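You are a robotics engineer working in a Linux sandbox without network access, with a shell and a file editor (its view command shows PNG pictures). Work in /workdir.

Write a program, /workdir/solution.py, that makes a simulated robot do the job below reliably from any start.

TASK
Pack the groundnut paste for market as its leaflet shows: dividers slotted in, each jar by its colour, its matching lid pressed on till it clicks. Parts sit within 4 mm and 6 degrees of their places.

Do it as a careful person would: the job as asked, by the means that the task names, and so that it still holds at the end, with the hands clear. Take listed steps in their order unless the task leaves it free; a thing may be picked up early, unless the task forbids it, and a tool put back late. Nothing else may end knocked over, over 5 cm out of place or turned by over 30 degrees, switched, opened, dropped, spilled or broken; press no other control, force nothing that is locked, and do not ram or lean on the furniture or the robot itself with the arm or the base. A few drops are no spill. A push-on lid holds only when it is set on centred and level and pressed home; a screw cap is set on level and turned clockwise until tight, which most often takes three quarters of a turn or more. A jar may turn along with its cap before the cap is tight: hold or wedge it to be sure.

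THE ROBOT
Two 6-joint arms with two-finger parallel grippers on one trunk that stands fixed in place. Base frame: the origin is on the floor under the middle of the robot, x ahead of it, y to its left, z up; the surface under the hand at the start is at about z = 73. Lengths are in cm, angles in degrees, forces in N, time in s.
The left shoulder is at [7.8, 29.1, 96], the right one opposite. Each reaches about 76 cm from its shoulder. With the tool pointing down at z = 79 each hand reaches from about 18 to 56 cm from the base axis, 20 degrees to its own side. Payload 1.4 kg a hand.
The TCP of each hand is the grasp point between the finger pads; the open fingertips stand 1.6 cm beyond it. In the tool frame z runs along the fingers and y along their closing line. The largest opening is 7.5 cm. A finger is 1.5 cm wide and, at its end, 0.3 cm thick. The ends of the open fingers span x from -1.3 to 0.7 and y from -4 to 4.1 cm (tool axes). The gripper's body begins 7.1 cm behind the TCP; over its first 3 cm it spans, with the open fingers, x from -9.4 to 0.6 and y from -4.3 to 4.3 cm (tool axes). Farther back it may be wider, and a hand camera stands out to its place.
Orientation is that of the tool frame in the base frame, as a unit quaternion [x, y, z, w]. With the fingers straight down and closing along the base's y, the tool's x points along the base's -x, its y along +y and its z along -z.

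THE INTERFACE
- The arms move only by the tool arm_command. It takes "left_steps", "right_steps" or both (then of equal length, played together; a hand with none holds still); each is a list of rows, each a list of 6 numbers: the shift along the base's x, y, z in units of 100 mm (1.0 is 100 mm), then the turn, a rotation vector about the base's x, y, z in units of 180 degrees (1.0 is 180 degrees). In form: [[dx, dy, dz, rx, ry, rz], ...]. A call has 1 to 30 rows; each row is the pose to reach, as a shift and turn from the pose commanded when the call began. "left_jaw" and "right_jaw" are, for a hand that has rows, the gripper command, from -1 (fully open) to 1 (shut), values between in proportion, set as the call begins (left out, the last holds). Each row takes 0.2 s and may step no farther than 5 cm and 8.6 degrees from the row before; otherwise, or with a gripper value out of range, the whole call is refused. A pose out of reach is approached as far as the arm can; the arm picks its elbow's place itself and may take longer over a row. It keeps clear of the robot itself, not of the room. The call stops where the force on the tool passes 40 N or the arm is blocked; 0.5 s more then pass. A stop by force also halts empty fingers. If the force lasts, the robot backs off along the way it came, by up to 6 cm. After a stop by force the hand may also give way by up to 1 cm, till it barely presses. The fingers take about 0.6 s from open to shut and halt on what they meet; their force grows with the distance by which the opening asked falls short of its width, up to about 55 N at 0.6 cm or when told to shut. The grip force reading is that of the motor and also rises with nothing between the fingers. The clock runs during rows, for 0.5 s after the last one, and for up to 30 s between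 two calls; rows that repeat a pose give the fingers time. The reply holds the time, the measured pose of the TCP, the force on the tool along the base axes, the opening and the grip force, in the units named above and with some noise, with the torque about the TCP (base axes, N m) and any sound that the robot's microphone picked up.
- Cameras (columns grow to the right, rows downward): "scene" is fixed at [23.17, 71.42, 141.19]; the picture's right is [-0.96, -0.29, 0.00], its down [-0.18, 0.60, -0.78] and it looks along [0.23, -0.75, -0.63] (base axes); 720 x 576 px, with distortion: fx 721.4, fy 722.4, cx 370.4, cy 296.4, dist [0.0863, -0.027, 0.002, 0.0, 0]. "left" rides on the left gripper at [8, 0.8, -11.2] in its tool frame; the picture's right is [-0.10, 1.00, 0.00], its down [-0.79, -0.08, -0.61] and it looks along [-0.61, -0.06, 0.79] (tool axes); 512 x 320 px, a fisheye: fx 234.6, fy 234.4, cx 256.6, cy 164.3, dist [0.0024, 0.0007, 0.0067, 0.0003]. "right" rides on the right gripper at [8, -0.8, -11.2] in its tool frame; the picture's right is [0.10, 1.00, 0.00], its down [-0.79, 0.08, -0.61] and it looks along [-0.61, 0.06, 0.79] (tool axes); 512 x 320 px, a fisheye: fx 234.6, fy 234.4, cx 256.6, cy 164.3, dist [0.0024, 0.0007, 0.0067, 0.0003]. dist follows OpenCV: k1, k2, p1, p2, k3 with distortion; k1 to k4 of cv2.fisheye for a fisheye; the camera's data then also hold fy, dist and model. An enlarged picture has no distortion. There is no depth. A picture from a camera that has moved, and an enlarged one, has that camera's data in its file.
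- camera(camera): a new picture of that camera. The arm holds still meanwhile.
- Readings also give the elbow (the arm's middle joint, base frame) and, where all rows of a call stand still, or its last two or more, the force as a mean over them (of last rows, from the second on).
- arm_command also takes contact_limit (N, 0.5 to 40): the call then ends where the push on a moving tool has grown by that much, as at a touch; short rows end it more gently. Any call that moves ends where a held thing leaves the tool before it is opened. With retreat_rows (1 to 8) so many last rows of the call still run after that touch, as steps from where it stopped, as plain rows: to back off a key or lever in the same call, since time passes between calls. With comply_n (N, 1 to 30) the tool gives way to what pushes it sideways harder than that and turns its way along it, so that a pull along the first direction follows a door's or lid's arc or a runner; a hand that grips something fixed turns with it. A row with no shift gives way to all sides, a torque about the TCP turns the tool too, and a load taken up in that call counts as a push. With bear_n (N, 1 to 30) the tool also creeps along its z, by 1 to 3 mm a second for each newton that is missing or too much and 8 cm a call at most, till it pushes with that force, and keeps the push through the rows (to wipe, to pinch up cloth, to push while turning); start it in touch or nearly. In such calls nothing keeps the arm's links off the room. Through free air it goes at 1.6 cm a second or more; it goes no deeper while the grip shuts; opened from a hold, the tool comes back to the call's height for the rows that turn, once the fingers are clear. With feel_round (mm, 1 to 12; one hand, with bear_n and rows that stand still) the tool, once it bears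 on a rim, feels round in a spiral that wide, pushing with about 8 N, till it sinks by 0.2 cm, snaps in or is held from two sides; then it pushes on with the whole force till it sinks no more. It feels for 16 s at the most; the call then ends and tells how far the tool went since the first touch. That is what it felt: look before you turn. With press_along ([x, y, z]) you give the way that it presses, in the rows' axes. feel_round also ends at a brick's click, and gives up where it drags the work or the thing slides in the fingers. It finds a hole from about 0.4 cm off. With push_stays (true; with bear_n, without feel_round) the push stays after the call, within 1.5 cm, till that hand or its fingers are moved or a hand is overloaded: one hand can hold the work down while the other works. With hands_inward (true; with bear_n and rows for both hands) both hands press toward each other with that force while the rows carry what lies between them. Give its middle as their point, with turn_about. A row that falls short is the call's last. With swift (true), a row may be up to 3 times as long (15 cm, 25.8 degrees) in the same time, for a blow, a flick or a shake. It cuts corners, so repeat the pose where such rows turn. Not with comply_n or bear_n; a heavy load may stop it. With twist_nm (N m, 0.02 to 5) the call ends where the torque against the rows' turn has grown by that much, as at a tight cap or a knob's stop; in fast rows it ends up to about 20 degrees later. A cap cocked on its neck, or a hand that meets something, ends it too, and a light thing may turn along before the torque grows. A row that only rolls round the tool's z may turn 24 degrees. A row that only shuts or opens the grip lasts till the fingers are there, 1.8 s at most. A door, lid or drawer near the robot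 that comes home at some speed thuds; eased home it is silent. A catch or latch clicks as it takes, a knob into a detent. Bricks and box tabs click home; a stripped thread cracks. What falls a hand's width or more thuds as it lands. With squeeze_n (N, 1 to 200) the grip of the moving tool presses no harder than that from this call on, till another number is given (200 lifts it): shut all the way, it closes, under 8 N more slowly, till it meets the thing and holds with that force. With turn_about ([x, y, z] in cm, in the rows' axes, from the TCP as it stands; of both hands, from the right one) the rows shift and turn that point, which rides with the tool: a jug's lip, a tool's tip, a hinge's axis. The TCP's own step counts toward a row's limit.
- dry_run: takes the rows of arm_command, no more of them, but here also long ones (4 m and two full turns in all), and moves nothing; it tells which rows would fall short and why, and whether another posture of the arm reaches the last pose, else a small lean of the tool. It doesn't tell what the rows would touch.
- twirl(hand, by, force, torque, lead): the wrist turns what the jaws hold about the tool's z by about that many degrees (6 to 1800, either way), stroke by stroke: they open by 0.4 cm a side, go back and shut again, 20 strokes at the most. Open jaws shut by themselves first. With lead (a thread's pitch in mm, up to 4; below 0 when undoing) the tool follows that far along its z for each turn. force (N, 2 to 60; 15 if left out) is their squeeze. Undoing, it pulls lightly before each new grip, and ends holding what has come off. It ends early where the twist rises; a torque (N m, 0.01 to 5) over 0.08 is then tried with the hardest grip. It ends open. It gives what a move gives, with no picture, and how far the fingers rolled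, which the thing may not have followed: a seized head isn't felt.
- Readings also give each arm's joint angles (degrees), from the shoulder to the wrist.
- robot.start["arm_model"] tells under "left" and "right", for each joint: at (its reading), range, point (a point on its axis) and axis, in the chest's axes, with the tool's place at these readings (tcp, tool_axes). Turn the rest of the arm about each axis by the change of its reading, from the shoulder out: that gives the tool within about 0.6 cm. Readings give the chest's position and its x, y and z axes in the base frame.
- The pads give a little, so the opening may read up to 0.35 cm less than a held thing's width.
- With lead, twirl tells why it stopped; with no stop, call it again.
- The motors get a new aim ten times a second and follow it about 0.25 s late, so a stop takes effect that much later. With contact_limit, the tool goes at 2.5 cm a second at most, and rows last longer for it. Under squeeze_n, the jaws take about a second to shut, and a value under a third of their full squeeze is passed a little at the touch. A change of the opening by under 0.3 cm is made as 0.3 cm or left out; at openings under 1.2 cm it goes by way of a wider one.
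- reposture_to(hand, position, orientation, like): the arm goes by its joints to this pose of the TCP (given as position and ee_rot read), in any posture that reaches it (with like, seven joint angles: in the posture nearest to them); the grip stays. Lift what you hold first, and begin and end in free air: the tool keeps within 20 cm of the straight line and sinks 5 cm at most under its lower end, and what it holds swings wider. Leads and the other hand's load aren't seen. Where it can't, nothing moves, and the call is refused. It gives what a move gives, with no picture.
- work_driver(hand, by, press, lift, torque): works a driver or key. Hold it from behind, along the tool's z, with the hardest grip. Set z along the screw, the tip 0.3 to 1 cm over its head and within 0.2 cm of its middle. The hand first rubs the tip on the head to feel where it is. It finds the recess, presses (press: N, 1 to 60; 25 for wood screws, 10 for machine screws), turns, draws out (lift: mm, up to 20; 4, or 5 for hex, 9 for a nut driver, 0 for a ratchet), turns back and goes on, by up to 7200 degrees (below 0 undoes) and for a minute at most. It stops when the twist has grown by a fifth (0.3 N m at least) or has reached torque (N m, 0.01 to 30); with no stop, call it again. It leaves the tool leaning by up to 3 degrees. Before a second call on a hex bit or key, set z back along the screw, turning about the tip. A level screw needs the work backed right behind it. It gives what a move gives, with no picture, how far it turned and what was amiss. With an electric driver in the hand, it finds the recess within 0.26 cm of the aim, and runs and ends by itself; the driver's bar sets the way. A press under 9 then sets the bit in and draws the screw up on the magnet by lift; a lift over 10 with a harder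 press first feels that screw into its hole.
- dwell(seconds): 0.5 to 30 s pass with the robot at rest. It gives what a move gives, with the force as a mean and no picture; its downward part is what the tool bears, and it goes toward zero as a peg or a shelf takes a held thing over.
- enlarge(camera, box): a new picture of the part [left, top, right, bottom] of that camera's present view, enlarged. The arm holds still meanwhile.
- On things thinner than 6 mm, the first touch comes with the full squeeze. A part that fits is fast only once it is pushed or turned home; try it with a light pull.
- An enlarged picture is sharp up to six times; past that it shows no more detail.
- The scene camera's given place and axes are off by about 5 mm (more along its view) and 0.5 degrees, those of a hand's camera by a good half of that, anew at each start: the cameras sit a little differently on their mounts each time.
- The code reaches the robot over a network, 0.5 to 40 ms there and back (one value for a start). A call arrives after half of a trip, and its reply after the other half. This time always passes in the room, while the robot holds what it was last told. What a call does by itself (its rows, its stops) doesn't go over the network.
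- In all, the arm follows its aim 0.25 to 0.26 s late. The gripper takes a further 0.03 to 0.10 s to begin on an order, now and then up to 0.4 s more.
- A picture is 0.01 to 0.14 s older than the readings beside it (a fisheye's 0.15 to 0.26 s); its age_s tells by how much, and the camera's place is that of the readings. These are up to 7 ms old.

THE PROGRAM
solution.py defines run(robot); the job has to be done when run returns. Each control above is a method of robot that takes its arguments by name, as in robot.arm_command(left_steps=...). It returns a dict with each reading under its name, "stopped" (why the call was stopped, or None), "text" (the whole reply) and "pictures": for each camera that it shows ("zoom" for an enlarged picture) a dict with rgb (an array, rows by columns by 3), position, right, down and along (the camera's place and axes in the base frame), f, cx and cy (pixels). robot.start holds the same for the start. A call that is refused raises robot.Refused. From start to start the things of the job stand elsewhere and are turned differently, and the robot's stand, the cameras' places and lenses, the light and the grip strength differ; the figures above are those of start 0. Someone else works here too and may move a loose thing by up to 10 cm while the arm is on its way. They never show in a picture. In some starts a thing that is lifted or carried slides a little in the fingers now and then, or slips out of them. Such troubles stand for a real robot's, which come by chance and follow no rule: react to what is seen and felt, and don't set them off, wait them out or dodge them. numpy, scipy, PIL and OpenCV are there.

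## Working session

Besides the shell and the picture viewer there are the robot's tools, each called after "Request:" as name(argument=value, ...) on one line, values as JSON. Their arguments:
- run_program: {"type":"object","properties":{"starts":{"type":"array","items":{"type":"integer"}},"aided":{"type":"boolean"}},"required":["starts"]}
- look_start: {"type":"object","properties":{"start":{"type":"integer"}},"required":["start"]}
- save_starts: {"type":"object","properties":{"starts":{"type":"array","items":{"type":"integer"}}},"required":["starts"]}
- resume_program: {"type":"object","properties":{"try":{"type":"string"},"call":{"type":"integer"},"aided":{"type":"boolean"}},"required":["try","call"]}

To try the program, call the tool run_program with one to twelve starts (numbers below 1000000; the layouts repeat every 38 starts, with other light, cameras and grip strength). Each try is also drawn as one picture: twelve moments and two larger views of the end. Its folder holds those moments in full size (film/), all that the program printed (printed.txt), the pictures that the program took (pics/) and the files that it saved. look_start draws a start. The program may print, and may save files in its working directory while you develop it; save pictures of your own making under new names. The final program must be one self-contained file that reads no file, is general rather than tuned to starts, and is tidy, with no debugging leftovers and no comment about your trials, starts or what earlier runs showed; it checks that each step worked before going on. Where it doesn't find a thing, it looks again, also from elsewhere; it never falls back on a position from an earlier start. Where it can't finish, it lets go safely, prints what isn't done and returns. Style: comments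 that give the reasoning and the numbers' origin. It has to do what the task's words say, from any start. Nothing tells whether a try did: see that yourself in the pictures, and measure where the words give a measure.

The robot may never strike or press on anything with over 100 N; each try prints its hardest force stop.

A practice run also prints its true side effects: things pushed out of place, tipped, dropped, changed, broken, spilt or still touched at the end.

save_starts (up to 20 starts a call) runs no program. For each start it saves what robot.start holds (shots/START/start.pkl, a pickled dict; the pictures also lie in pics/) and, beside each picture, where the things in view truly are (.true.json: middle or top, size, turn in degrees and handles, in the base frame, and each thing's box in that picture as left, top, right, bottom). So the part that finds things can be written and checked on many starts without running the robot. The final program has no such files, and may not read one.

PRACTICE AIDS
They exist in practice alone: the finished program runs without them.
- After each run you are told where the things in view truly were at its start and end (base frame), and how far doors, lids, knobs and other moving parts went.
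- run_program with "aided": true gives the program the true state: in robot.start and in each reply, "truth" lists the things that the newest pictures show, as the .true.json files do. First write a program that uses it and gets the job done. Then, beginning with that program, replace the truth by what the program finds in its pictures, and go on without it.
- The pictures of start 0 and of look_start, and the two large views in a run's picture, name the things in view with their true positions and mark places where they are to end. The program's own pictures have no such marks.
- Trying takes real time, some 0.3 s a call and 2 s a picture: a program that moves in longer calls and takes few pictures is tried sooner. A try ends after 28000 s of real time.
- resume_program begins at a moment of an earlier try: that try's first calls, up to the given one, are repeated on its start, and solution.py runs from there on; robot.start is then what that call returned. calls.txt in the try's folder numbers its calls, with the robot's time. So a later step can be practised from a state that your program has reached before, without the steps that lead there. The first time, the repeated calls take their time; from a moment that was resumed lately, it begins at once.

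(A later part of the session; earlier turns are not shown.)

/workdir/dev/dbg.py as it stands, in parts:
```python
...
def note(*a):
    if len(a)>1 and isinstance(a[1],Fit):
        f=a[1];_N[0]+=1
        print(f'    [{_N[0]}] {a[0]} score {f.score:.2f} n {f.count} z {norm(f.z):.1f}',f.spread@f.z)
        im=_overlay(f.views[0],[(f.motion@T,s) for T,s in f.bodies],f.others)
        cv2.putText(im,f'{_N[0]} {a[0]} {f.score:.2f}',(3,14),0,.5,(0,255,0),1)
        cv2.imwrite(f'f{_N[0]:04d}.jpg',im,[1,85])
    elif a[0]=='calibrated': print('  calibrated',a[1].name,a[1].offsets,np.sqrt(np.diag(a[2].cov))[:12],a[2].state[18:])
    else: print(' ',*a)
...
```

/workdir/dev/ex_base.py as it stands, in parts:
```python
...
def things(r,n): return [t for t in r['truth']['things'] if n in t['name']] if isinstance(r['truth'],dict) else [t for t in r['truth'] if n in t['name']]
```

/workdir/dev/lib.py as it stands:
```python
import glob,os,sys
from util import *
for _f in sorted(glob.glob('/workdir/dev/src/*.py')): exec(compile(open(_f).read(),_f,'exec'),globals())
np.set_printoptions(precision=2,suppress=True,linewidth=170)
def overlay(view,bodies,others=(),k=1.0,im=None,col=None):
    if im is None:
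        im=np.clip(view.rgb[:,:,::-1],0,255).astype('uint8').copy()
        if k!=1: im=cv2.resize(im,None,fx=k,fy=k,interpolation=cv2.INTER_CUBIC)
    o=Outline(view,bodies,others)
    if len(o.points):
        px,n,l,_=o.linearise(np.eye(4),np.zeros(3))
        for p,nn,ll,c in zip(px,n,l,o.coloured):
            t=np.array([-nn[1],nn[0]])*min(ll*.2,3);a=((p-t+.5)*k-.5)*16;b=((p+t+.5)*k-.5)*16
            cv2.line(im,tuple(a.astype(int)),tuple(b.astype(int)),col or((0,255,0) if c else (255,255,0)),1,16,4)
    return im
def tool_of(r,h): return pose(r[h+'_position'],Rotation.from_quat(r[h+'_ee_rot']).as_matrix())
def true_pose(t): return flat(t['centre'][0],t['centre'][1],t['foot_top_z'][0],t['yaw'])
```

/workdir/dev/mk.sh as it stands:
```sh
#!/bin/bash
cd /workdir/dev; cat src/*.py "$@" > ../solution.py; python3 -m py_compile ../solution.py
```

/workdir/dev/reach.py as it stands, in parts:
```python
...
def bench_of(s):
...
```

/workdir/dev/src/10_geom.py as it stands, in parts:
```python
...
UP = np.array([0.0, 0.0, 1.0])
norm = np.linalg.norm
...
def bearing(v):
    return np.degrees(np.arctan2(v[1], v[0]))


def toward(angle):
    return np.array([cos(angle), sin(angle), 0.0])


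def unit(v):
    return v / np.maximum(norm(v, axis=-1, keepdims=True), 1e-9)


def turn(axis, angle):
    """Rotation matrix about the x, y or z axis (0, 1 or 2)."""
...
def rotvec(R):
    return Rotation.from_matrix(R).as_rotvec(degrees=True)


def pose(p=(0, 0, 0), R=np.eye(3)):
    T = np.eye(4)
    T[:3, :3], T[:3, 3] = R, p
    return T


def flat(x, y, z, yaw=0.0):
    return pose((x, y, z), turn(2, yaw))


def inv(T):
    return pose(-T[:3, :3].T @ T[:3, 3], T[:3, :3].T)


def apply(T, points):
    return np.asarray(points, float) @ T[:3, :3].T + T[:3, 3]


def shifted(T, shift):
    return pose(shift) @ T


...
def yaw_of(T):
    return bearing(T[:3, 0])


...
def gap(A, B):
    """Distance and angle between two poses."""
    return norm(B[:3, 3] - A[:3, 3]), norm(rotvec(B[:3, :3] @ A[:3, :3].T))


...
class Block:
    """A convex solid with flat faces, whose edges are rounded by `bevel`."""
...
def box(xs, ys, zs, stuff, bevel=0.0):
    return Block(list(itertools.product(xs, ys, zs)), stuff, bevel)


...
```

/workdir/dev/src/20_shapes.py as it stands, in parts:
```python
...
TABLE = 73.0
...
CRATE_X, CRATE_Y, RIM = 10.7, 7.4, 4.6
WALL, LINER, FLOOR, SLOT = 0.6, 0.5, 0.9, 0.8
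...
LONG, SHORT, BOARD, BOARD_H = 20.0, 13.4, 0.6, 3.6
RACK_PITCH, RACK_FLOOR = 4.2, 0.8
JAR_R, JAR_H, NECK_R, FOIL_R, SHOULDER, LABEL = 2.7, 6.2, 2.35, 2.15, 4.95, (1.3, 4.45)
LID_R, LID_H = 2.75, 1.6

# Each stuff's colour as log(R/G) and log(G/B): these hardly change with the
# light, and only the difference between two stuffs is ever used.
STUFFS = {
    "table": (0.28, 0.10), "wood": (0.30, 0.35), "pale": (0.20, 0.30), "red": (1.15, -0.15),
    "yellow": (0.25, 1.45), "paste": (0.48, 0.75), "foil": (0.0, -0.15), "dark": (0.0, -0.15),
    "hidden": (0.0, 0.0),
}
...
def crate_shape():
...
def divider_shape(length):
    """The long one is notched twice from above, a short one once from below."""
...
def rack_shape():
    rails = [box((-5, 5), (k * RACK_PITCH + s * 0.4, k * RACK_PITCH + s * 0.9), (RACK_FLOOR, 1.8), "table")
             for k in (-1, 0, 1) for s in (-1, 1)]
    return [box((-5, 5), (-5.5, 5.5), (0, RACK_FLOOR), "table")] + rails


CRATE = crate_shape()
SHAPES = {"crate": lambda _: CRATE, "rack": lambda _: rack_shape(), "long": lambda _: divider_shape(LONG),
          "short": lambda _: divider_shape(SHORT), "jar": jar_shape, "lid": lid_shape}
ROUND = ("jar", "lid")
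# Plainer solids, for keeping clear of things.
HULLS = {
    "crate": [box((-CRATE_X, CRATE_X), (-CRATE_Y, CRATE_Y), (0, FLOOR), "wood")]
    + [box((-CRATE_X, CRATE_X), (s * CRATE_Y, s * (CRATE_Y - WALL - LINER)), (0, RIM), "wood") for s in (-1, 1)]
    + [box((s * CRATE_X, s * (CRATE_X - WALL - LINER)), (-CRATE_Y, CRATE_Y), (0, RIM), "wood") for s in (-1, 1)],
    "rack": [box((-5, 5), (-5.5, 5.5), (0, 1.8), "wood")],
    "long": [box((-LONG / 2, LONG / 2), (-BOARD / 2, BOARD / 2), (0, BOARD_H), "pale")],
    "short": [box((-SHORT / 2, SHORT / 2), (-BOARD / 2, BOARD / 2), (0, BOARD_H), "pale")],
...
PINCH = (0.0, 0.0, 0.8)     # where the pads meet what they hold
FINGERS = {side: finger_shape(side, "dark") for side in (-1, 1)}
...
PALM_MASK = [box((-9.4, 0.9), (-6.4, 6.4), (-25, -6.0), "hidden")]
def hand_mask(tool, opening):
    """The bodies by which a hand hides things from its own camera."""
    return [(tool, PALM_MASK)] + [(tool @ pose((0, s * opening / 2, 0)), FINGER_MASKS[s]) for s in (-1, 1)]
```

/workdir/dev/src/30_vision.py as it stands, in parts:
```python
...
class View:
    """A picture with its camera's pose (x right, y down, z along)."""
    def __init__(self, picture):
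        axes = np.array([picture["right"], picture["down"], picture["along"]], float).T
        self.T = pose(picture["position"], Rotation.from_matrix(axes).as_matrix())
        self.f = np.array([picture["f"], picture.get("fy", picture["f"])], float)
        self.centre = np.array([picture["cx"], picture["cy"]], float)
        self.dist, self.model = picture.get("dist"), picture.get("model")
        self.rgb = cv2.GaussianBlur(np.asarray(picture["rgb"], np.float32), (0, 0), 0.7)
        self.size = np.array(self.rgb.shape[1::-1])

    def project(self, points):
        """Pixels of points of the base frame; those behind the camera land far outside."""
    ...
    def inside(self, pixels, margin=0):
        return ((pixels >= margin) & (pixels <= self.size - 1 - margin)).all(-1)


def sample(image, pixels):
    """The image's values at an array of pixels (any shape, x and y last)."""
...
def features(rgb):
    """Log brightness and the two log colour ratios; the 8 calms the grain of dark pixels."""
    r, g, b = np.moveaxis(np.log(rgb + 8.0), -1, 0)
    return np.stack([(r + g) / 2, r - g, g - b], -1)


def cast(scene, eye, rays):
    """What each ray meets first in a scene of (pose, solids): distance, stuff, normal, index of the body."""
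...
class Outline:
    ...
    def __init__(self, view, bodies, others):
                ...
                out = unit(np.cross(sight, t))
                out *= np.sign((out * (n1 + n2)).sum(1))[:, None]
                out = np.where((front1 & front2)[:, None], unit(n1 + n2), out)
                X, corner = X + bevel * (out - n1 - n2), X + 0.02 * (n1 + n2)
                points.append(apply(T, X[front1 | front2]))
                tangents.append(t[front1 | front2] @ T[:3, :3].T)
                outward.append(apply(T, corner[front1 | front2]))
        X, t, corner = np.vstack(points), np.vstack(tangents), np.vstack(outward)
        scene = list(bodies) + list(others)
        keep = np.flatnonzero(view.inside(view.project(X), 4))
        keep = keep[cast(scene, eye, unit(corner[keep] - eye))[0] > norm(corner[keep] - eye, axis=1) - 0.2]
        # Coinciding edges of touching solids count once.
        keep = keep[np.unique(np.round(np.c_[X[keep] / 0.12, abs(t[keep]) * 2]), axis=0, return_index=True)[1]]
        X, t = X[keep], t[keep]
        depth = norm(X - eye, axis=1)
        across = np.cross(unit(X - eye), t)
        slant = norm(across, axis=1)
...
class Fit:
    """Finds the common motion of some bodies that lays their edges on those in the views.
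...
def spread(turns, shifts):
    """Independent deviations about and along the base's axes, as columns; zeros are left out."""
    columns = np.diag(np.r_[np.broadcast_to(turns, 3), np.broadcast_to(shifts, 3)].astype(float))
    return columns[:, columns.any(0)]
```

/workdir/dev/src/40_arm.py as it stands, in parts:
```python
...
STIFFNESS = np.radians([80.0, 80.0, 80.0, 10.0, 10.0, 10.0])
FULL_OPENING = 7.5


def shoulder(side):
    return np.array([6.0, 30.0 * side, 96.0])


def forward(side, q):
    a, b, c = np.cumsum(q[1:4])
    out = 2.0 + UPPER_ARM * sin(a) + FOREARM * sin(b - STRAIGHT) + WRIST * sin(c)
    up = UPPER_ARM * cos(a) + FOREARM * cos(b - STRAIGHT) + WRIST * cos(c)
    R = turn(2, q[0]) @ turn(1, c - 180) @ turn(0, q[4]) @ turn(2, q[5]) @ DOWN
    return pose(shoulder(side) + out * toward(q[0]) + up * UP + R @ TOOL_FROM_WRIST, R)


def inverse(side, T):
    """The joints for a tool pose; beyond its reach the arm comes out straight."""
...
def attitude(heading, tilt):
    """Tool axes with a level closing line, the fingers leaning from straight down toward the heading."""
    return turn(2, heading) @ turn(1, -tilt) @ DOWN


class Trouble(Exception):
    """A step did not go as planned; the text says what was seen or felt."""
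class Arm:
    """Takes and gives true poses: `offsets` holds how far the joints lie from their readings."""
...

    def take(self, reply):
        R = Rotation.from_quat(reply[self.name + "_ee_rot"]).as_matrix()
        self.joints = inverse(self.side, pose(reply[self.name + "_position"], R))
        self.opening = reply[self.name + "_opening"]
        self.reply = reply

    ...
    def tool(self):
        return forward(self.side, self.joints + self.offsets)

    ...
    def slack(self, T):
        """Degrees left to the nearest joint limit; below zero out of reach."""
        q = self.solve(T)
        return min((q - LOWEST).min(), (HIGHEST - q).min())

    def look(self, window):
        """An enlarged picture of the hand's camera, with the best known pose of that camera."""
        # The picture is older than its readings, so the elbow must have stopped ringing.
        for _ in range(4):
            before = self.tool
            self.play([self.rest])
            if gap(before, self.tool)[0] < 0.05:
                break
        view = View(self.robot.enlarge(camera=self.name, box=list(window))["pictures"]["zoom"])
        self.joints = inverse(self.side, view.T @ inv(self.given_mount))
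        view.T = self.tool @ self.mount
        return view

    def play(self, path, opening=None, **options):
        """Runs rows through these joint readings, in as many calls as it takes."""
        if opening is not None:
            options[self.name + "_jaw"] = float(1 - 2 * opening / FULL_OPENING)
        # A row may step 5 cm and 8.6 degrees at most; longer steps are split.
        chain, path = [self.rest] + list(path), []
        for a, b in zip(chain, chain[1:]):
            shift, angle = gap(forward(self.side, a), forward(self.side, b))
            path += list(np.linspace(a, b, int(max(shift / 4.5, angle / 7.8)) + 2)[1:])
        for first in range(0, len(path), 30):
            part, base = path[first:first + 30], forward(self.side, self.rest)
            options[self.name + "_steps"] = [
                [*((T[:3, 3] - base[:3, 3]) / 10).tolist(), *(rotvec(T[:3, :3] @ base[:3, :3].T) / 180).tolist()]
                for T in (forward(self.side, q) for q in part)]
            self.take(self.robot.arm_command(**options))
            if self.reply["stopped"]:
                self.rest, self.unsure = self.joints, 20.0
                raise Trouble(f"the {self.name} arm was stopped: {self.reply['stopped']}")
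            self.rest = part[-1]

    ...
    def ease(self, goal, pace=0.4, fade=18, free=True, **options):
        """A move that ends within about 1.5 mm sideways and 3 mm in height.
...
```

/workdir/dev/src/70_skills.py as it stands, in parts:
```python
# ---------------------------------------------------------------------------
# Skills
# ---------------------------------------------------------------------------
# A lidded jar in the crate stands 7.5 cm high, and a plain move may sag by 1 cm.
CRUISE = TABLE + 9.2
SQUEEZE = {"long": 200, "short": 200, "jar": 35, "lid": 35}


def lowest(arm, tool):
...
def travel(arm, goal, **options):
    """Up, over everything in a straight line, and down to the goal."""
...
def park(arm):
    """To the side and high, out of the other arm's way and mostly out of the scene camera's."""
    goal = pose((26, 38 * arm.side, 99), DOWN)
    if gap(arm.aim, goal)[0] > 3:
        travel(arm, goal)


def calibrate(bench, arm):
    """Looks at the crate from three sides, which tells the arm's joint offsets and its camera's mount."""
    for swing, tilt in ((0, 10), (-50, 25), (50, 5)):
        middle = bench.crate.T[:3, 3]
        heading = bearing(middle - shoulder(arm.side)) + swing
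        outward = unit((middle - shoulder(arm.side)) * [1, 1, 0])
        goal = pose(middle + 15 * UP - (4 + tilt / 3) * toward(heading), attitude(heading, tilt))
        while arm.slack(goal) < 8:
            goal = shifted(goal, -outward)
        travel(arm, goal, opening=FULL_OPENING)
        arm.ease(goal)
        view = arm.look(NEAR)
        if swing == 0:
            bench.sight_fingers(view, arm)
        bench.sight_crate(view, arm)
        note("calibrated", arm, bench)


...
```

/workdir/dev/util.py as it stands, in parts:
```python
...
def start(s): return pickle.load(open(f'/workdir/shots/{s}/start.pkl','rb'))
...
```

```bash
cd /workdir/dev; python3 - <<'E'
p='src/30_vision.py'; s=open(p).read()
s=s.replace('''        self.size = np.array(self.rgb.shape[1::-1])
''','''        self.size = np.array(self.rgb.shape[1::-1])
        self.hand = []          # the bodies of the hand that carries the camera
''')
s=s.replace("scene = list(bodies) + list(others)","scene = list(bodies) + list(others) + view.hand")
open(p,'w').write(s)
p='src/20_shapes.py'; s=open(p).read()
s=s.replace('''LID_R, LID_H = 2.75, 1.6
''','''LID_R, LID_H = 2.75, 1.6
LID_SEAT = 4.95         # a lid that is home has its lower edge on the jar's shoulder
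# The leaflet is an A3 sheet that leans back by 30 degrees; x runs away from the robot.
LEAFLET_Y, LEAFLET_BACK, LEAFLET_H = 21.0, 15.0, 26.0
''')
s=s.replace('''    "hidden": (0.0, 0.0),''','''    "paper": (0.0, -0.1), "hidden": (0.0, 0.0),''')
s=s.replace('''CRATE = crate_shape()
SHAPES = {"crate": lambda _: CRATE, "rack": lambda _: rack_shape(), "long": lambda _: divider_shape(LONG),
          "short": lambda _: divider_shape(SHORT), "jar": jar_shape, "lid": lid_shape}''','''CRATE = crate_shape()
LEAFLET = [Block([(x, s * LEAFLET_Y, z) for x, z in ((0, 0), (LEAFLET_BACK, 0), (LEAFLET_BACK, LEAFLET_H))
                  for s in (-1, 1)], "paper")]
SHAPES = {"crate": lambda _: CRATE, "leaflet": lambda _: LEAFLET, "rack": lambda _: rack_shape(),
          "long": lambda _: divider_shape(LONG), "short": lambda _: divider_shape(SHORT),
          "jar": jar_shape, "lid": lid_shape}''')
s=s.replace('''    "rack": [box((-5, 5), (-5.5, 5.5), (0, 1.8), "wood")],
''','''    "leaflet": LEAFLET,
    "rack": [box((-5, 5), (-5.5, 5.5), (0, 1.8), "wood")],
''')
open(p,'w').write(s)
E
cat > src/35_search.py <<'E'


# ---------------------------------------------------------------------------
# Searching the whole bench for likely places, which a fit then has to confirm
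# ---------------------------------------------------------------------------

GRID = 0.4
# All of the table that an arm can reach, and a little more.
GROUND = np.dstack(np.meshgrid(np.arange(10, 90, GRID), np.arange(-52, 52, GRID), [TABLE], indexing="ij"))


def strip(first, last, y):
    return [(x, y) for x in np.arange(first, last + 0.01, GRID)]


def rings(*radii):
    return [radius * toward(a)[:2] for radius in radii for a in range(0, 360, 15)]


def signs(kind, colour):
    """What a thing looks like from above: (look, height, spots, the share of them that must look so)."""
    if kind == "lid":
        return [(colour, LID_H, rings(0.8, 1.6, 2.3), 1.0), ("not " + colour, LID_H, rings(3.3), 0.7)]
    if kind == "jar":
        # Rays to the plane of the label's lower edge cross the label on the near side only.
        return [("grey", JAR_H, rings(0.7, 1.3, 1.8), 1.0), ("not grey", JAR_H, rings(2.7), 1.0),
                (colour, LABEL[0] + 0.3, rings(1.7, 2.4), 0.3)]
    if kind == "crate":
        x, y = CRATE_X - 0.5, CRATE_Y - WALL / 2
        return [("near red", RIM, strip(-x, x, y), 1.0), ("near yellow", RIM, strip(-x, x, -y), 1.0),
                ("not near red", RIM, strip(-x - 4, -x - 2, y) + strip(x + 2, x + 4, y) + strip(-x, x, y - 3), 1.0),
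                ("not near yellow", RIM, strip(-x, x, 3 - y) + strip(-x, x, -y - 5), 1.0)]
    if kind == "leaflet":
        edge = [(0, y) for y in np.arange(-LEAFLET_Y, LEAFLET_Y, GRID)]
        return [("paper", 0.3, np.add(edge, (0.6, 0)), 1.0), ("not paper", 0, np.add(edge, (-0.6, 0)), 1.0)]
    # A full rack, with the long divider on its +y side.
    top, long, short = RACK_FLOOR + BOARD_H, LONG / 2 - 0.3, SHORT / 2 - 0.3
    beyond = [(s * x, y) for s in (-1, 1) for x in (short + 1.5, long) for y in (0, -RACK_PITCH)]
    beyond += [(s * (long + 1.5), RACK_PITCH) for s in (-1, 1)]
    beside = strip(-long, long, RACK_PITCH + 1.4) + strip(-short, short, -RACK_PITCH - 1.4)
    return [("near pale", top, strip(-long, long, RACK_PITCH), 1.0), ("near pale", top, strip(-short, short, 0), 1.0),
            ("near pale", top, strip(-short, short, -RACK_PITCH), 1.0),
            ("not pale", top, beyond, 1.0), ("not pale", top, beside, 0.7)]


class Overview:
    """Lays a view onto level planes and slides the signs of a thing over them."""

    def __init__(self, view):
        self.view = view
        # Colours are judged against the table's, which takes out the light and the camera's cast.
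        tone, pixels = features(view.rgb), view.project(GROUND[30:140:3, 40:220:3])
        ground = sample(tone, pixels[view.inside(pixels)])
        ground = ground[ground[:, 1] > 0.1]
        light, red, yellow = np.moveaxis(tone - (np.median(ground, 0) if len(ground) else 0), -1, 0)

        def over(value, low, high):
            return np.clip((value - low) / (high - low), 0, 1).astype(np.float32)

        # The limits lie halfway between the colours measured on the table and on each stuff.
        grey = over(-red, 0.07, 0.17) * over(-yellow, 0.03, 0.15)
        self.looks = {"red": over(red, 0.2, 0.4) * over(-yellow, -0.4, -0.2), "yellow": over(yellow, 0.35, 0.6),
                      "grey": grey, "paper": grey * over(light, 0.3, 0.6),
                      "pale": over(light, 0.3, 0.55) * over(yellow, -0.15, -0.05) * over(-yellow, -0.7, -0.5)}

    def layer(self, look, height):
        pixels = self.view.project(GROUND + height * UP)
        words = look.split()
        layer = sample(self.looks[words[-1]], pixels) * self.view.inside(pixels)
        if "near" in words:
            layer = cv2.dilate(layer, np.ones((3, 3)))
        return 1 - layer if "not" in words else layer

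    def propose(self, kind, colour=None):
        """The likeliest poses of such a thing, best first, as (likeness, pose)."""
        groups = [(self.layer(look, height), np.array(spots), share) for look, height, spots, share in signs(kind, colour)]
        yaws = (0,) if kind in ROUND else np.arange(-8, 9, 1) if kind == "leaflet" else np.arange(-180, 180, 4)
        best, best_yaw = np.zeros(GROUND.shape[:2], np.float32), np.zeros(GROUND.shape[:2])
        for yaw in yaws:
            likeness = 1.0
            for layer, spots, share in groups:
                cells = np.rint(spots @ turn(2, yaw)[:2, :2].T / GRID).astype(int)
                reach = abs(cells).max()
                kernel = np.zeros((2 * reach + 1,) * 2, np.float32)
                np.add.at(kernel, tuple((cells + reach).T), 1 / len(cells))
                likeness = likeness * np.minimum(cv2.filter2D(layer, -1, kernel, borderType=cv2.BORDER_CONSTANT) / share, 1)
            best_yaw[likeness > best] = yaw
            best = np.maximum(best, likeness)
        found = []
        while len(found) < 6 and best.max() > 0.25:
            spot = GROUND.reshape(-1, 3)[best.argmax()]
            away = norm(GROUND - spot, axis=-1)
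            # The middle of a flat peak.
            peak = GROUND[(away < 1.5) & (best > 0.95 * best.max())].mean(0)
            found.append((best.max(), flat(*peak, best_yaw.flat[best.argmax()])))
            best[away < 3.5] = 0
        return found
E
cat > d1.py <<'E'
from reach import *
import time
tot={}
for s in map(int,sys.argv[1].split(',')) if len(sys.argv)>1 else range(40):
    b=bench_of(s);o=f'{s:2d}'
    for cam in ('scene','left','right'):
        v=View(start(s)['pictures'][cam]);ov=Overview(v);t0=time.time();o+=f' | {cam[0]}'
        for kind in ('crate','rack','leaflet'):
            f=ov.propose(kind)
            if not f: o+=f' {kind[0]}:-';continue
            if kind=='leaflet': o+=f' l:{f[0][0]:.2f}({f[0][1][0,3]:.0f},{f[0][1][1,3]:.0f},{yaw_of(f[0][1]):.0f})' if cam=='scene' else '';continue
            T=[t for t in b.things if t.kind==kind][0].T
            d,a=gap(T,f[0][1]);o+=f' {kind[0]}:{f[0][0]:.2f}/{d:.1f}/{a:.0f}'+(f'[{f[1][0]:.2f}]' if len(f)>1 else '')
        if cam=='scene':
            for kind in ROUND:
                good=[];bad=[]
                for col in ('red','yellow'):
                    for sc,T in ov.propose(kind,col):
                        d=min(norm(t.T[:2,3]-T[:2,3]) for t in b.things if t.kind==kind and (kind=='lid' or t.colour==col))
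                        (good if d<2.5 else bad).append(sc)
                o+=f' {kind}:{len(good)} min{min(good,default=0):.2f} bad{len(bad)} {max(bad,default=0):.2f}'
    print(o)
print(time.time()-t0)
E
python3 d1.py
```

```text
 0 | s c:0.94/0.4/3[0.87] r:1.00/0.9/0[0.55] l:0.99(71,4,2) jar:6 min0.91 bad6 0.52 lid:4 min0.71 bad8 0.99 | l c:0.41/1.1/3[0.32] r:0.99/1.1/4[0.49] | r c:0.32/7.7/3[0.30] r:1.00/0.5/0[0.54]
 1 | s c:0.96/1.3/2[0.69] r:0.99/0.7/0[0.55] l:0.96(71,-4,1) jar:4 min0.50 bad6 0.54 lid:6 min1.00 bad6 0.81 | l c:0.47/1.9/2[0.44] r:0.73/2.1/4[0.41] | r c:0.26/7.8/2 r:0.99/2.4/0[0.59]
 2 | s c:0.31/6.5/3[0.28] r:0.76/0.8/1[0.37] l:0.76(77,-6,-2) jar:3 min0.49 bad9 0.49 lid:6 min0.97 bad6 1.00 | l c:0.49/3.0/5[0.41] r:0.87/4.9/1[0.62] | r c:0.28/5.4/3 r:0.87/1.2/1[0.48]
 3 | s c:0.46/19.3/173[0.32] r:0.34/2.8/178[0.30] l:0.92(66,-7,3) jar:6 min0.52 bad6 0.58 lid:5 min0.87 bad7 0.67 | l c:0.27/1.3/1 r:0.94/1.6/2[0.51] | r c:0.45/3.0/7[0.38] r:0.94/1.0/2[0.45]
 4 | s c:0.66/4.0/2[0.54] r:1.00/2.6/2[0.58] l:0.91(65,18,-3) jar:6 min0.78 bad6 0.59 lid:1 min0.89 bad11 1.00 | l c:0.34/3.1/2 r:0.99/1.9/2[0.58] | r c:0.31/0.6/2 r:1.00/2.1/6[0.53]
 5 | s c:0.72/4.2/2[0.60] r:0.72/2.4/6[0.54] l:0.91(72,11,-1) jar:6 min0.92 bad6 0.54 lid:4 min0.58 bad8 0.80 | l c:0.29/2.1/2[0.29] r:0.99/2.2/2[0.64] | r c:- r:0.76/1.0/2[0.51]
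 6 | s c:0.98/0.7/1[0.89] r:0.62/15.9/172[0.60] l:0.96(62,17,0) jar:6 min0.84 bad6 0.56 lid:4 min0.77 bad8 0.99 | l c:0.77/0.7/1[0.54] r:0.72/17.2/168[0.72] | r c:0.47/6.3/7[0.44] r:0.73/21.0/144[0.61]
 7 | s c:0.96/1.8/2[0.85] r:0.52/44.6/23[0.42] l:0.94(75,-7,-1) jar:5 min0.57 bad7 0.65 lid:6 min0.87 bad6 0.95 | l c:0.44/6.7/2[0.37] r:0.44/31.2/125[0.40] | r c:0.28/1.1/2 r:0.97/0.0/3[0.50]
 8 | s c:0.99/0.6/1[0.81] r:1.00/0.5/2[0.70] l:1.00(66,14,-1) jar:6 min0.88 bad4 0.52 lid:5 min0.51 bad7 0.93 | l c:0.41/1.1/1[0.34] r:0.98/1.1/2[0.60] | r c:0.43/6.1/1[0.39] r:0.63/6.2/6[0.40]
 9 | s c:0.91/1.6/2[0.71] r:1.00/0.4/2[0.49] l:0.97(75,2,0) jar:5 min0.85 bad7 0.54 lid:7 min0.68 bad5 0.93 | l c:0.40/15.2/170[0.36] r:0.99/0.8/2[0.54] | r c:0.27/8.0/2[0.26] r:0.86/1.3/2[0.47]
10 | s c:0.95/1.7/4[0.65] r:0.63/5.3/3[0.61] l:1.00(70,8,-1) jar:5 min0.73 bad7 0.56 lid:6 min1.00 bad6 0.95 | l c:0.25/0.6/0 r:1.00/1.1/1[0.58] | r c:- r:0.88/3.7/3[0.51]
11 | s c:- r:0.97/2.6/0[0.77] l:0.86(67,6,0) jar:6 min0.84 bad6 0.73 lid:5 min0.52 bad7 1.00 | l c:- r:1.00/0.7/0[0.59] | r c:0.43/2.1/1[0.35] r:1.00/2.2/4[0.55]
12 | s c:0.91/3.2/3[0.75] r:0.80/2.6/3[0.41] l:0.98(71,19,-3) jar:6 min0.99 bad6 0.55 lid:2 min0.62 bad10 0.99 | l c:0.47/4.4/1[0.39] r:0.99/2.0/1[0.54] | r c:0.29/11.6/1[0.26] r:0.98/2.6/1[0.49]
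13 | s c:0.30/13.5/175[0.26] r:0.66/1.6/2[0.32] l:0.79(76,12,-2) jar:6 min0.64 bad6 0.57 lid:4 min0.95 bad8 0.95 | l c:0.40/2.1/7[0.32] r:0.84/1.1/6[0.43] | r c:0.32/3.0/1[0.28] r:0.41/1.7/2[0.25]
14 | s c:0.97/1.9/1[0.72] r:- l:0.99(66,6,2) jar:2 min0.54 bad10 0.55 lid:6 min0.95 bad6 0.93 | l c:0.32/0.7/1[0.26] r:0.83/0.8/0[0.42] | r c:0.42/2.2/5[0.32] r:0.92/0.7/4[0.47]
15 | s c:0.84/2.5/2[0.54] r:1.00/2.3/1[0.49] l:0.80(74,2,-2) jar:6 min0.99 bad6 0.61 lid:2 min0.86 bad10 0.99 | l c:- r:0.95/0.7/3[0.49] | r c:- r:0.55/4.7/1[0.38]
16 | s c:- r:0.61/1.1/0[0.47] l:0.80(64,-11,2) jar:4 min0.64 bad6 0.60 lid:6 min1.00 bad6 0.74 | l c:0.43/1.2/3[0.34] r:1.00/2.3/0[0.54] | r c:0.62/0.9/1[0.50] r:1.00/0.3/0[0.51]
17 | s c:1.00/0.4/2[0.71] r:0.79/0.8/2[0.61] l:0.97(67,-6,-2) jar:5 min0.25 bad6 0.55 lid:6 min0.59 bad6 0.83 | l c:0.51/2.6/2[0.47] r:0.56/2.6/2[0.32] | r c:0.60/0.3/2[0.45] r:0.60/0.6/2[0.55]
18 | s c:0.96/1.6/2[0.72] r:0.66/1.8/1[0.38] l:0.86(73,5,-1) jar:6 min0.69 bad6 0.51 lid:4 min0.68 bad8 0.98 | l c:0.38/1.4/2[0.35] r:0.97/3.1/1[0.55] | r c:0.26/4.0/2 r:0.88/2.1/1[0.37]
19 | s c:0.55/2.3/2[0.47] r:1.00/1.1/3[0.53] l:0.79(66,-10,-1) jar:4 min0.46 bad8 0.59 lid:6 min1.00 bad6 0.81 | l c:0.46/2.0/2[0.32] r:1.00/0.9/3[0.53] | r c:0.53/0.8/2[0.46] r:0.86/0.2/1[0.45]
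20 | s c:0.54/0.6/2[0.45] r:0.99/1.1/3[0.50] l:1.00(67,1,-3) jar:5 min0.94 bad7 0.54 lid:5 min0.56 bad7 0.53 | l c:0.63/3.1/2[0.41] r:0.30/15.4/159 | r c:0.47/3.3/2[0.38] r:0.93/2.0/3[0.45]
21 | s c:- r:0.98/0.3/1[0.49] l:0.48(65,-31,0) jar:6 min0.98 bad6 0.54 lid:6 min0.90 bad6 0.87 | l c:- r:- | r c:0.35/0.7/3[0.35] r:0.97/1.3/1[0.50]
22 | s c:1.00/2.4/2[0.72] r:0.76/14.4/173[0.69] l:0.98(59,-0,-1) jar:5 min0.53 bad7 0.53 lid:1 min1.00 bad11 1.00 | l c:0.93/1.6/2[0.74] r:0.51/17.7/169[0.44] | r c:0.82/0.8/2[0.56] r:0.71/16.7/173[0.50]
23 | s c:0.76/1.0/2[0.66] r:0.99/1.1/2[0.54] l:0.94(71,-3,3) jar:6 min0.78 bad6 0.57 lid:3 min0.95 bad9 0.94 | l c:0.42/0.5/2[0.31] r:1.00/0.1/2[0.49] | r c:- r:0.97/2.3/2[0.55]
24 | s c:0.36/3.1/1[0.25] r:0.83/3.5/1[0.52] l:0.91(74,11,1) jar:0 min0.00 bad12 1.00 lid:1 min0.72 bad11 1.00 | l c:- r:0.85/3.6/3[0.45] | r c:- r:0.95/1.8/1[0.47]
25 | s c:0.85/0.1/3[0.65] r:0.94/1.9/6[0.64] l:0.82(77,2,-1) jar:5 min0.75 bad7 0.54 lid:6 min0.98 bad6 0.95 | l c:- r:0.64/2.9/6[0.40] | r c:- r:0.92/2.9/2[0.43]
26 | s c:1.00/1.3/2[0.81] r:0.70/1.7/1[0.40] l:0.99(82,5,-1) jar:6 min0.92 bad6 0.75 lid:6 min0.61 bad6 1.00 | l c:- r:0.59/2.2/1 | r c:- r:0.44/1.4/1[0.27] l:-
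27 | s c:- r:0.74/0.3/0[0.40] l:0.92(65,0,-1) jar:6 min0.90 bad6 0.77 lid:3 min0.69 bad9 0.92 | l c:0.59/4.5/0[0.46] r:0.92/1.4/0[0.46] | r c:0.57/1.7/0[0.49] r:0.87/1.5/0[0.67]
28 | s c:0.97/2.4/1[0.70] r:1.00/1.0/1[0.70] l:1.00(63,7,2) jar:4 min0.72 bad8 0.58 lid:6 min0.98 bad6 0.96 | l c:0.47/1.1/3[0.39] r:1.00/0.9/1[0.55] | r c:0.60/3.0/3[0.49] r:0.99/1.0/5[0.53]
29 | s c:- r:0.84/1.0/1[0.43] l:0.48(64,31,2) jar:4 min0.76 bad7 0.58 lid:6 min0.70 bad6 0.96 | l c:0.74/1.9/3[0.64] r:0.83/2.5/3[0.58] | r c:0.44/2.8/1[0.28] r:0.98/1.5/1[0.63]
30 | s c:0.90/0.6/0[0.76] r:0.82/1.6/1[0.38] l:0.81(77,10,-3) jar:6 min0.85 bad5 0.63 lid:5 min0.74 bad7 0.95 | l c:- r:0.63/1.5/1[0.30] | r c:- r:0.42/5.4/3
31 | s c:0.89/1.5/2[0.61] r:0.93/0.2/1[0.53] l:1.00(76,3,-1) jar:4 min0.37 bad8 0.56 lid:7 min0.67 bad5 0.98 | l c:0.41/19.8/170[0.36] r:0.85/2.8/1[0.45] | r c:0.28/10.4/2[0.27] r:0.94/0.4/5[0.49]
32 | s c:0.95/0.4/0[0.71] r:0.52/0.6/1[0.25] l:0.98(66,-8,-3) jar:4 min0.40 bad8 0.59 lid:5 min0.92 bad7 0.96 | l c:0.82/4.7/0[0.60] r:- | r c:0.36/6.6/8[0.31] r:0.55/0.4/1[0.28]
33 | s c:0.99/2.0/1[0.69] r:0.98/1.8/1[0.52] l:0.95(77,10,0) jar:6 min0.97 bad6 0.57 lid:5 min0.97 bad7 0.87 | l c:- r:0.82/1.2/1[0.51] | r c:0.39/4.9/5[0.32] r:0.82/4.5/3[0.47]
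34 | s c:0.74/1.8/1[0.67] r:0.95/0.4/3[0.70] l:0.96(66,7,2) jar:6 min1.00 bad6 0.58 lid:6 min0.60 bad6 0.69 | l c:0.61/1.1/1[0.51] r:1.00/1.1/3[0.91] | r c:0.66/0.5/3[0.42] r:0.99/0.1/3[0.81]
35 | s c:0.98/0.3/2[0.71] r:0.99/0.1/0[0.53] l:0.99(71,3,4) jar:6 min0.41 bad5 0.55 lid:6 min1.00 bad6 0.55 | l c:0.30/5.4/2 r:0.80/8.2/0[0.38] | r c:- r:0.91/3.2/4[0.46]
36 | s c:0.28/8.5/1 r:0.35/33.8/21 l:0.47(75,31,3) jar:6 min0.46 bad6 0.49 lid:5 min0.88 bad7 0.95 | l c:0.47/8.4/1[0.32] r:0.51/7.4/5 | r c:0.27/6.3/3 r:0.90/0.4/1[0.44]
37 | s c:0.63/4.0/2[0.51] r:1.00/0.4/0[0.59] l:0.94(62,6,-1) jar:6 min0.78 bad6 0.52 lid:6 min0.62 bad6 0.87 | l c:0.34/3.6/2[0.27] r:0.99/1.9/4[0.54] | r c:0.44/0.9/2[0.37] r:1.00/0.5/4[0.53]
38 | s c:0.56/14.9/173[0.44] r:0.37/0.8/4[0.27] l:0.95(71,4,2) jar:3 min0.52 bad9 0.53 lid:6 min1.00 bad6 0.95 | l c:0.51/0.7/7[0.41] r:1.00/0.8/4[0.50] | r c:0.31/0.9/1[0.27] r:1.00/0.5/0[0.54]
39 | s c:0.68/1.1/2[0.57] r:0.30/2.6/0 l:0.88(71,-5,1) jar:4 min0.49 bad8 0.53 lid:6 min0.98 bad6 0.80 | l c:0.33/1.3/2[0.33] r:0.69/2.3/4[0.36] | r c:0.45/0.8/2[0.44] r:0.99/1.1/0[0.60]
2.026962995529175
```

```bash
cd /workdir/dev; python3 - <<'E'
p='src/40_arm.py'; s=open(p).read()
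a=s.index('    def look(self');b=s.index('    def play(self')
s=s[:a]+'''    def look(self, wide=False):
        """A picture of the hand's camera, whole or enlarged, with the best known pose of that camera."""
        # The picture is older than its readings, so the elbow must have stopped ringing.
        for _ in range(4):
            before = self.tool
            self.play([self.rest])
            if gap(before, self.tool)[0] < 0.05:
                break
        if wide:
            view = View(self.robot.camera(camera=self.name)["pictures"][self.name])
        else:
            view = View(self.robot.enlarge(camera=self.name, box=AT_THE_FINGERS)["pictures"]["zoom"])
        self.joints = inverse(self.side, view.T @ inv(self.given_mount))
        self.place(view)
        return view

    def place(self, view):
        """Brings a view and the held thing in line with what is now known of the hand's pose."""
        view.T, view.hand = self.tool @ self.mount, hand_mask(self.tool, self.opening)
        if self.held:
            self.held.T = self.tool @ self.grip

'''+s[b:]
s=s.replace('''FULL_OPENING = 7.5
''','''FULL_OPENING = 7.5
# The part of a hand's picture that shows the fingers, what they hold and what lies round it.
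AT_THE_FINGERS = [106, 0, 406, 260]
''')
open(p,'w').write(s)
E
cat > src/50_world.py <<'E'


# ---------------------------------------------------------------------------
# The map of the bench, and the arms' errors
# ---------------------------------------------------------------------------

class Thing:
    def __init__(self, kind, T, colour=None, carrier=None):
        self.kind, self.colour, self.T = kind, colour, T
        self.solids, self.hull = SHAPES[kind](colour), HULLS[kind]
        self.carrier = carrier      # the rack or the crate that it stands in
        self.seat = None            # the place in the crate's frame that it has been packed into

    def __str__(self):
        return {"long": "long divider", "short": "short divider"}.get(self.kind, f"{self.colour or ''} {self.kind}".strip())


class Bench:
    """Knows where things are, and learns the arms' errors from every sight of the crate.

    A Kalman filter holds the joint offsets of both arms and the crate's x, y and yaw.
    """

    def __init__(self, robot):
        self.robot = robot
        self.arms = [Arm(robot, "left"), Arm(robot, "right")]
        self.state = np.zeros(15)
        self.cov = np.diag(np.square([1.0, 1.2, 1.2, 1.5, 1.5, 3.0] * 2 + [0.0] * 3))
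        for i, arm in enumerate(self.arms):
            arm.offsets = self.state[6 * i:6 * i + 6]
        self.crate, self.things = None, []

    def all(self, kind, colour=None):
        return [thing for thing in self.things if thing.kind == kind and colour in (None, thing.colour)]

    def family(self, thing):
        """A thing and all that stands in it."""
        return [thing] + [other for other in self.things if other.carrier is thing]

    def bodies(self, *but):
        return [(thing.T, thing.solids) for thing in self.things if thing not in but]

    def move(self, thing, T):
        motion = T @ inv(thing.T)
        for member in self.family(thing):
            member.T = motion @ member.T
        if thing is self.crate:
            self.state[12:] = T[0, 3], T[1, 3], yaw_of(T)

    def loosen_crate(self, shift, angle):
        """The crate may have moved by so much."""
        self.cov[12:, 12:] += np.diag(np.square([shift, shift, angle]))

    def sight_crate(self, view, arm):
        """Fits the crate and updates the filter and the view. Returns the crate's pose as this view shows it."""
        pivot, first = self.crate.T[:3, 3] + RIM * UP, 6 * self.arms.index(arm)
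        # The twist by which each number of the state would move the crate in the view.
        H = np.zeros((6, 15))
        H[[3, 4, 2], [12, 13, 14]] = 1
        for j, e in enumerate(np.eye(6)):
            M = forward(arm.side, arm.joints + arm.offsets + 0.01 * e) @ inv(arm.tool)
            H[:, first + j] = -np.r_[rotvec(M[:3, :3]), apply(M, pivot) - pivot] / 0.01
        # Play in the joints, which no offset explains, is about 0.3 degrees and 1 mm.
        play = np.diag(np.square([0.3] * 3 + [0.1] * 3))
        for shift, angle in ((0.05, 0.1), (1.5, 5.0)):
            cov = self.cov + np.diag(np.square([0.0] * 12 + [shift, shift, angle]))
            root = np.linalg.cholesky(H @ cov @ H.T + play)
            fit = Fit([view], [(self.crate.T, CRATE)], self.bodies(self.crate), pivot, root)
            note("crate", fit)
            if fit.score > 0.5 and fit.count > 40 and norm(fit.z) < 5:
                break
        else:
            raise Trouble("the crate is not where it was")
        seen = inv(view.T) @ fit.motion @ self.crate.T
        gain = cov @ H.T @ np.linalg.inv(root).T
        self.state += gain @ fit.z
        self.cov = cov - gain @ (np.eye(6) - fit.cov) @ gain.T
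        # The offsets change a little with posture and load.
        self.cov[first:first + 6, first:first + 6] += np.eye(6) * 0.04 ** 2
        self.move(self.crate, flat(*self.state[12:14], TABLE, self.state[14]))
        arm.place(view)
        return view.T @ seen

    def sight_fingers(self, view, arm):
        """The camera sits up to 4 mm off its given mount; its picture of the fingers tells how."""
        fingers = [(arm.tool @ pose((0, s * arm.opening / 2, 0)), FINGERS[s]) for s in (-1, 1)]
        view.hand = [(arm.tool, PALM_MASK)]
        fit = Fit([view], fingers, self.bodies(), view.T[:3, 3], spread(0.2, 0.25))
        note("fingers", fit)
        if fit.score > 0.35:
            arm.mount = inv(arm.tool) @ inv(fit.motion) @ view.T
        arm.place(view)

    def fit(self, view, things, shift, lean=0.4, lift=0.15):
        """Fits things that stand together and are known to within `shift`."""
        yaw = 0 if things[0].kind in ROUND else 3 * shift
        fit = Fit([view], [(thing.T, thing.solids) for thing in things], self.bodies(*things),
                  things[0].T[:3, 3] + UP, spread([lean, lean, yaw], [shift, shift, lift]))
        note(str(things[0]), fit)
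        return fit

    def sight(self, view, thing, shift, **options):
        """Finds a standing thing again."""
        fit = self.fit(view, self.family(thing), shift, **options)
        if fit.score < 0.45 or fit.count < 15:
            raise Trouble(f"the {thing} is not where it was")
        self.move(thing, fit.motion @ thing.T)

    def sight_held(self, view, arm, pushed=False):
        """Finds how the held thing sits in the fingers.

        It can slide along the pads, and a push turns it about the pinch; the pads
        keep it from leaning toward either of them.
        """
        thing, across = arm.held, arm.tool[:3, 1]
        axes = np.kron(np.eye(2), np.c_[np.cross(across, thing.T[:3, 2]), across, thing.T[:3, 2]])
        for slide, angle in ((0.05, 5.0) if pushed else (0.2, 0.5), (0.8, 8.0)):
            fit = Fit([view], [(thing.T, thing.solids)], self.bodies(thing), apply(arm.tool, PINCH),
                      axes @ spread([0, angle, 0 if thing.kind in ROUND else 0.2], [slide, 0.06, slide]))
            note("held " + str(thing), fit)
            if fit.score > 0.3 and fit.count > 8:
                thing.T = fit.motion @ thing.T
                arm.grip = inv(arm.tool) @ thing.T
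                return
        raise Trouble(f"the {thing} is not seen in the fingers")
E
python3 - <<'E'
p='/workdir/dev/src/70_skills.py'; s=open(p).read()
a=s.index('def calibrate');b=s.index('def take')
open('/workdir/dev/old_skills.py','w').write(s[b:])
s=s[:a].replace('# Skills','# Getting about, and surveying the bench').replace('SQUEEZE = {"long": 200, "short": 200, "jar": 35, "lid": 35}\n','')+'''def call_up(bench, arm):
    """Only one arm works at a time."""
    for other in bench.arms:
        if other is not arm:
            park(other)


def lookouts(bench, arm, spots=LOOKOUTS):
    """Views of the bench from one high place after another."""
    for x, y, tilt in spots:
        call_up(bench, arm)
        travel(arm, pose((x, y * arm.side, 98), attitude(0, tilt)), opening=FULL_OPENING)
        yield Overview(arm.look(wide=True))


def scene_view(bench):
    return Overview(View(bench.robot.camera(camera="scene")["pictures"]["scene"]))


def spot_crate(bench, overviews):
    """Finds the crate by pictures whose camera may yet be some degrees off."""
    crate, best = bench.crate or Thing("crate", flat(0, 0, TABLE)), (0.58, None)
    family = bench.family(crate)
    for overview in overviews:
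        for _, T in overview.propose("crate")[:2]:
            fit = Fit([overview.view], [(T @ inv(crate.T) @ thing.T, thing.solids) for thing in family], [],
                      T[:3, 3] + RIM * UP, spread([2.0, 2.0, 3.0], 1.5))
            note("spot crate", fit)
            if fit.count > 100 and fit.score > best[0]:
                best = fit.score, fit.motion @ T
        if best[0] > 0.68:
            break
    if best[1] is None:
        raise Trouble("the crate is not to be seen")
    if not bench.crate:
        bench.crate = crate
        bench.things.append(crate)
    bench.move(crate, flat(*best[1][:2, 3], TABLE, yaw_of(best[1])))
    bench.loosen_crate(2.0, 4.0)


def calibrate(bench, arm):
    """Looks at the crate from three sides, which tells the arm's joint offsets and its camera's mount."""
    call_up(bench, arm)
    for swing, tilt in ((0, 10), (-50, 25), (50, 5)):
        middle = bench.crate.T[:3, 3]
        heading = bearing(middle - shoulder(arm.side)) + swing
        outward = unit((middle - shoulder(arm.side)) * [1, 1, 0])
        goal = pose(middle + 15 * UP - (4 + tilt / 3) * toward(heading), attitude(heading, tilt))
        while arm.slack(goal) < 8:
            goal = shifted(goal, -outward)
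        travel(arm, goal, opening=FULL_OPENING)
        arm.ease(goal)
        view = arm.look()
        if swing == 0:
            bench.sight_fingers(view, arm)
        bench.sight_crate(view, arm)
    note("calibrated", arm, bench)
'''
s=s.replace('''CRUISE = TABLE + 9.2
''','''CRUISE = TABLE + 9.2
# High places to look from, each for either arm: x, y toward the arm's own side, and the lean.
LOOKOUTS = ((25, 16, 0), (47, 20, 8), (36, 4, 0), (40, 30, 20))
''')
open(p,'w').write(s)
p='/workdir/dev/dbg.py'; s=open(p).read()
s=s.replace("np.sqrt(np.diag(a[2].cov))[:12],a[2].state[18:]","np.sqrt(np.diag(a[2].cov))[:12],a[2].state[12:]")
open(p,'w').write(s)
E
cat > e13.py <<'E'
@guarded
def run(robot):
    bench=Bench(robot);V=[]
    def keep(tag,o):
        v=o.view;V.append((tag,dict(v.__dict__,rgb=v.rgb.astype('float16'),hand=[T for T,_ in v.hand])));return o
    def first():
        yield keep('scene0',Overview(View(robot.start['pictures']['scene'])))
        for a in bench.arms:
            for o in lookouts(bench,a,LOOKOUTS[:2]): yield keep('raw',o)
    try:
        L=list(first())
        spot_crate(bench,L);print('CRATE',bench.state[12:])
        for a in bench.arms[::-1]:
            calibrate(bench,a)
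            for o in lookouts(bench,a): keep(a.name,o)
        for a in bench.arms: park(a)
        keep('scene',scene_view(bench))
    finally: pickle.dump((V,bench.state),open('views.pkl','wb'))
E
./mk.sh dbg.py e13.py
```

```text
(no output)
```

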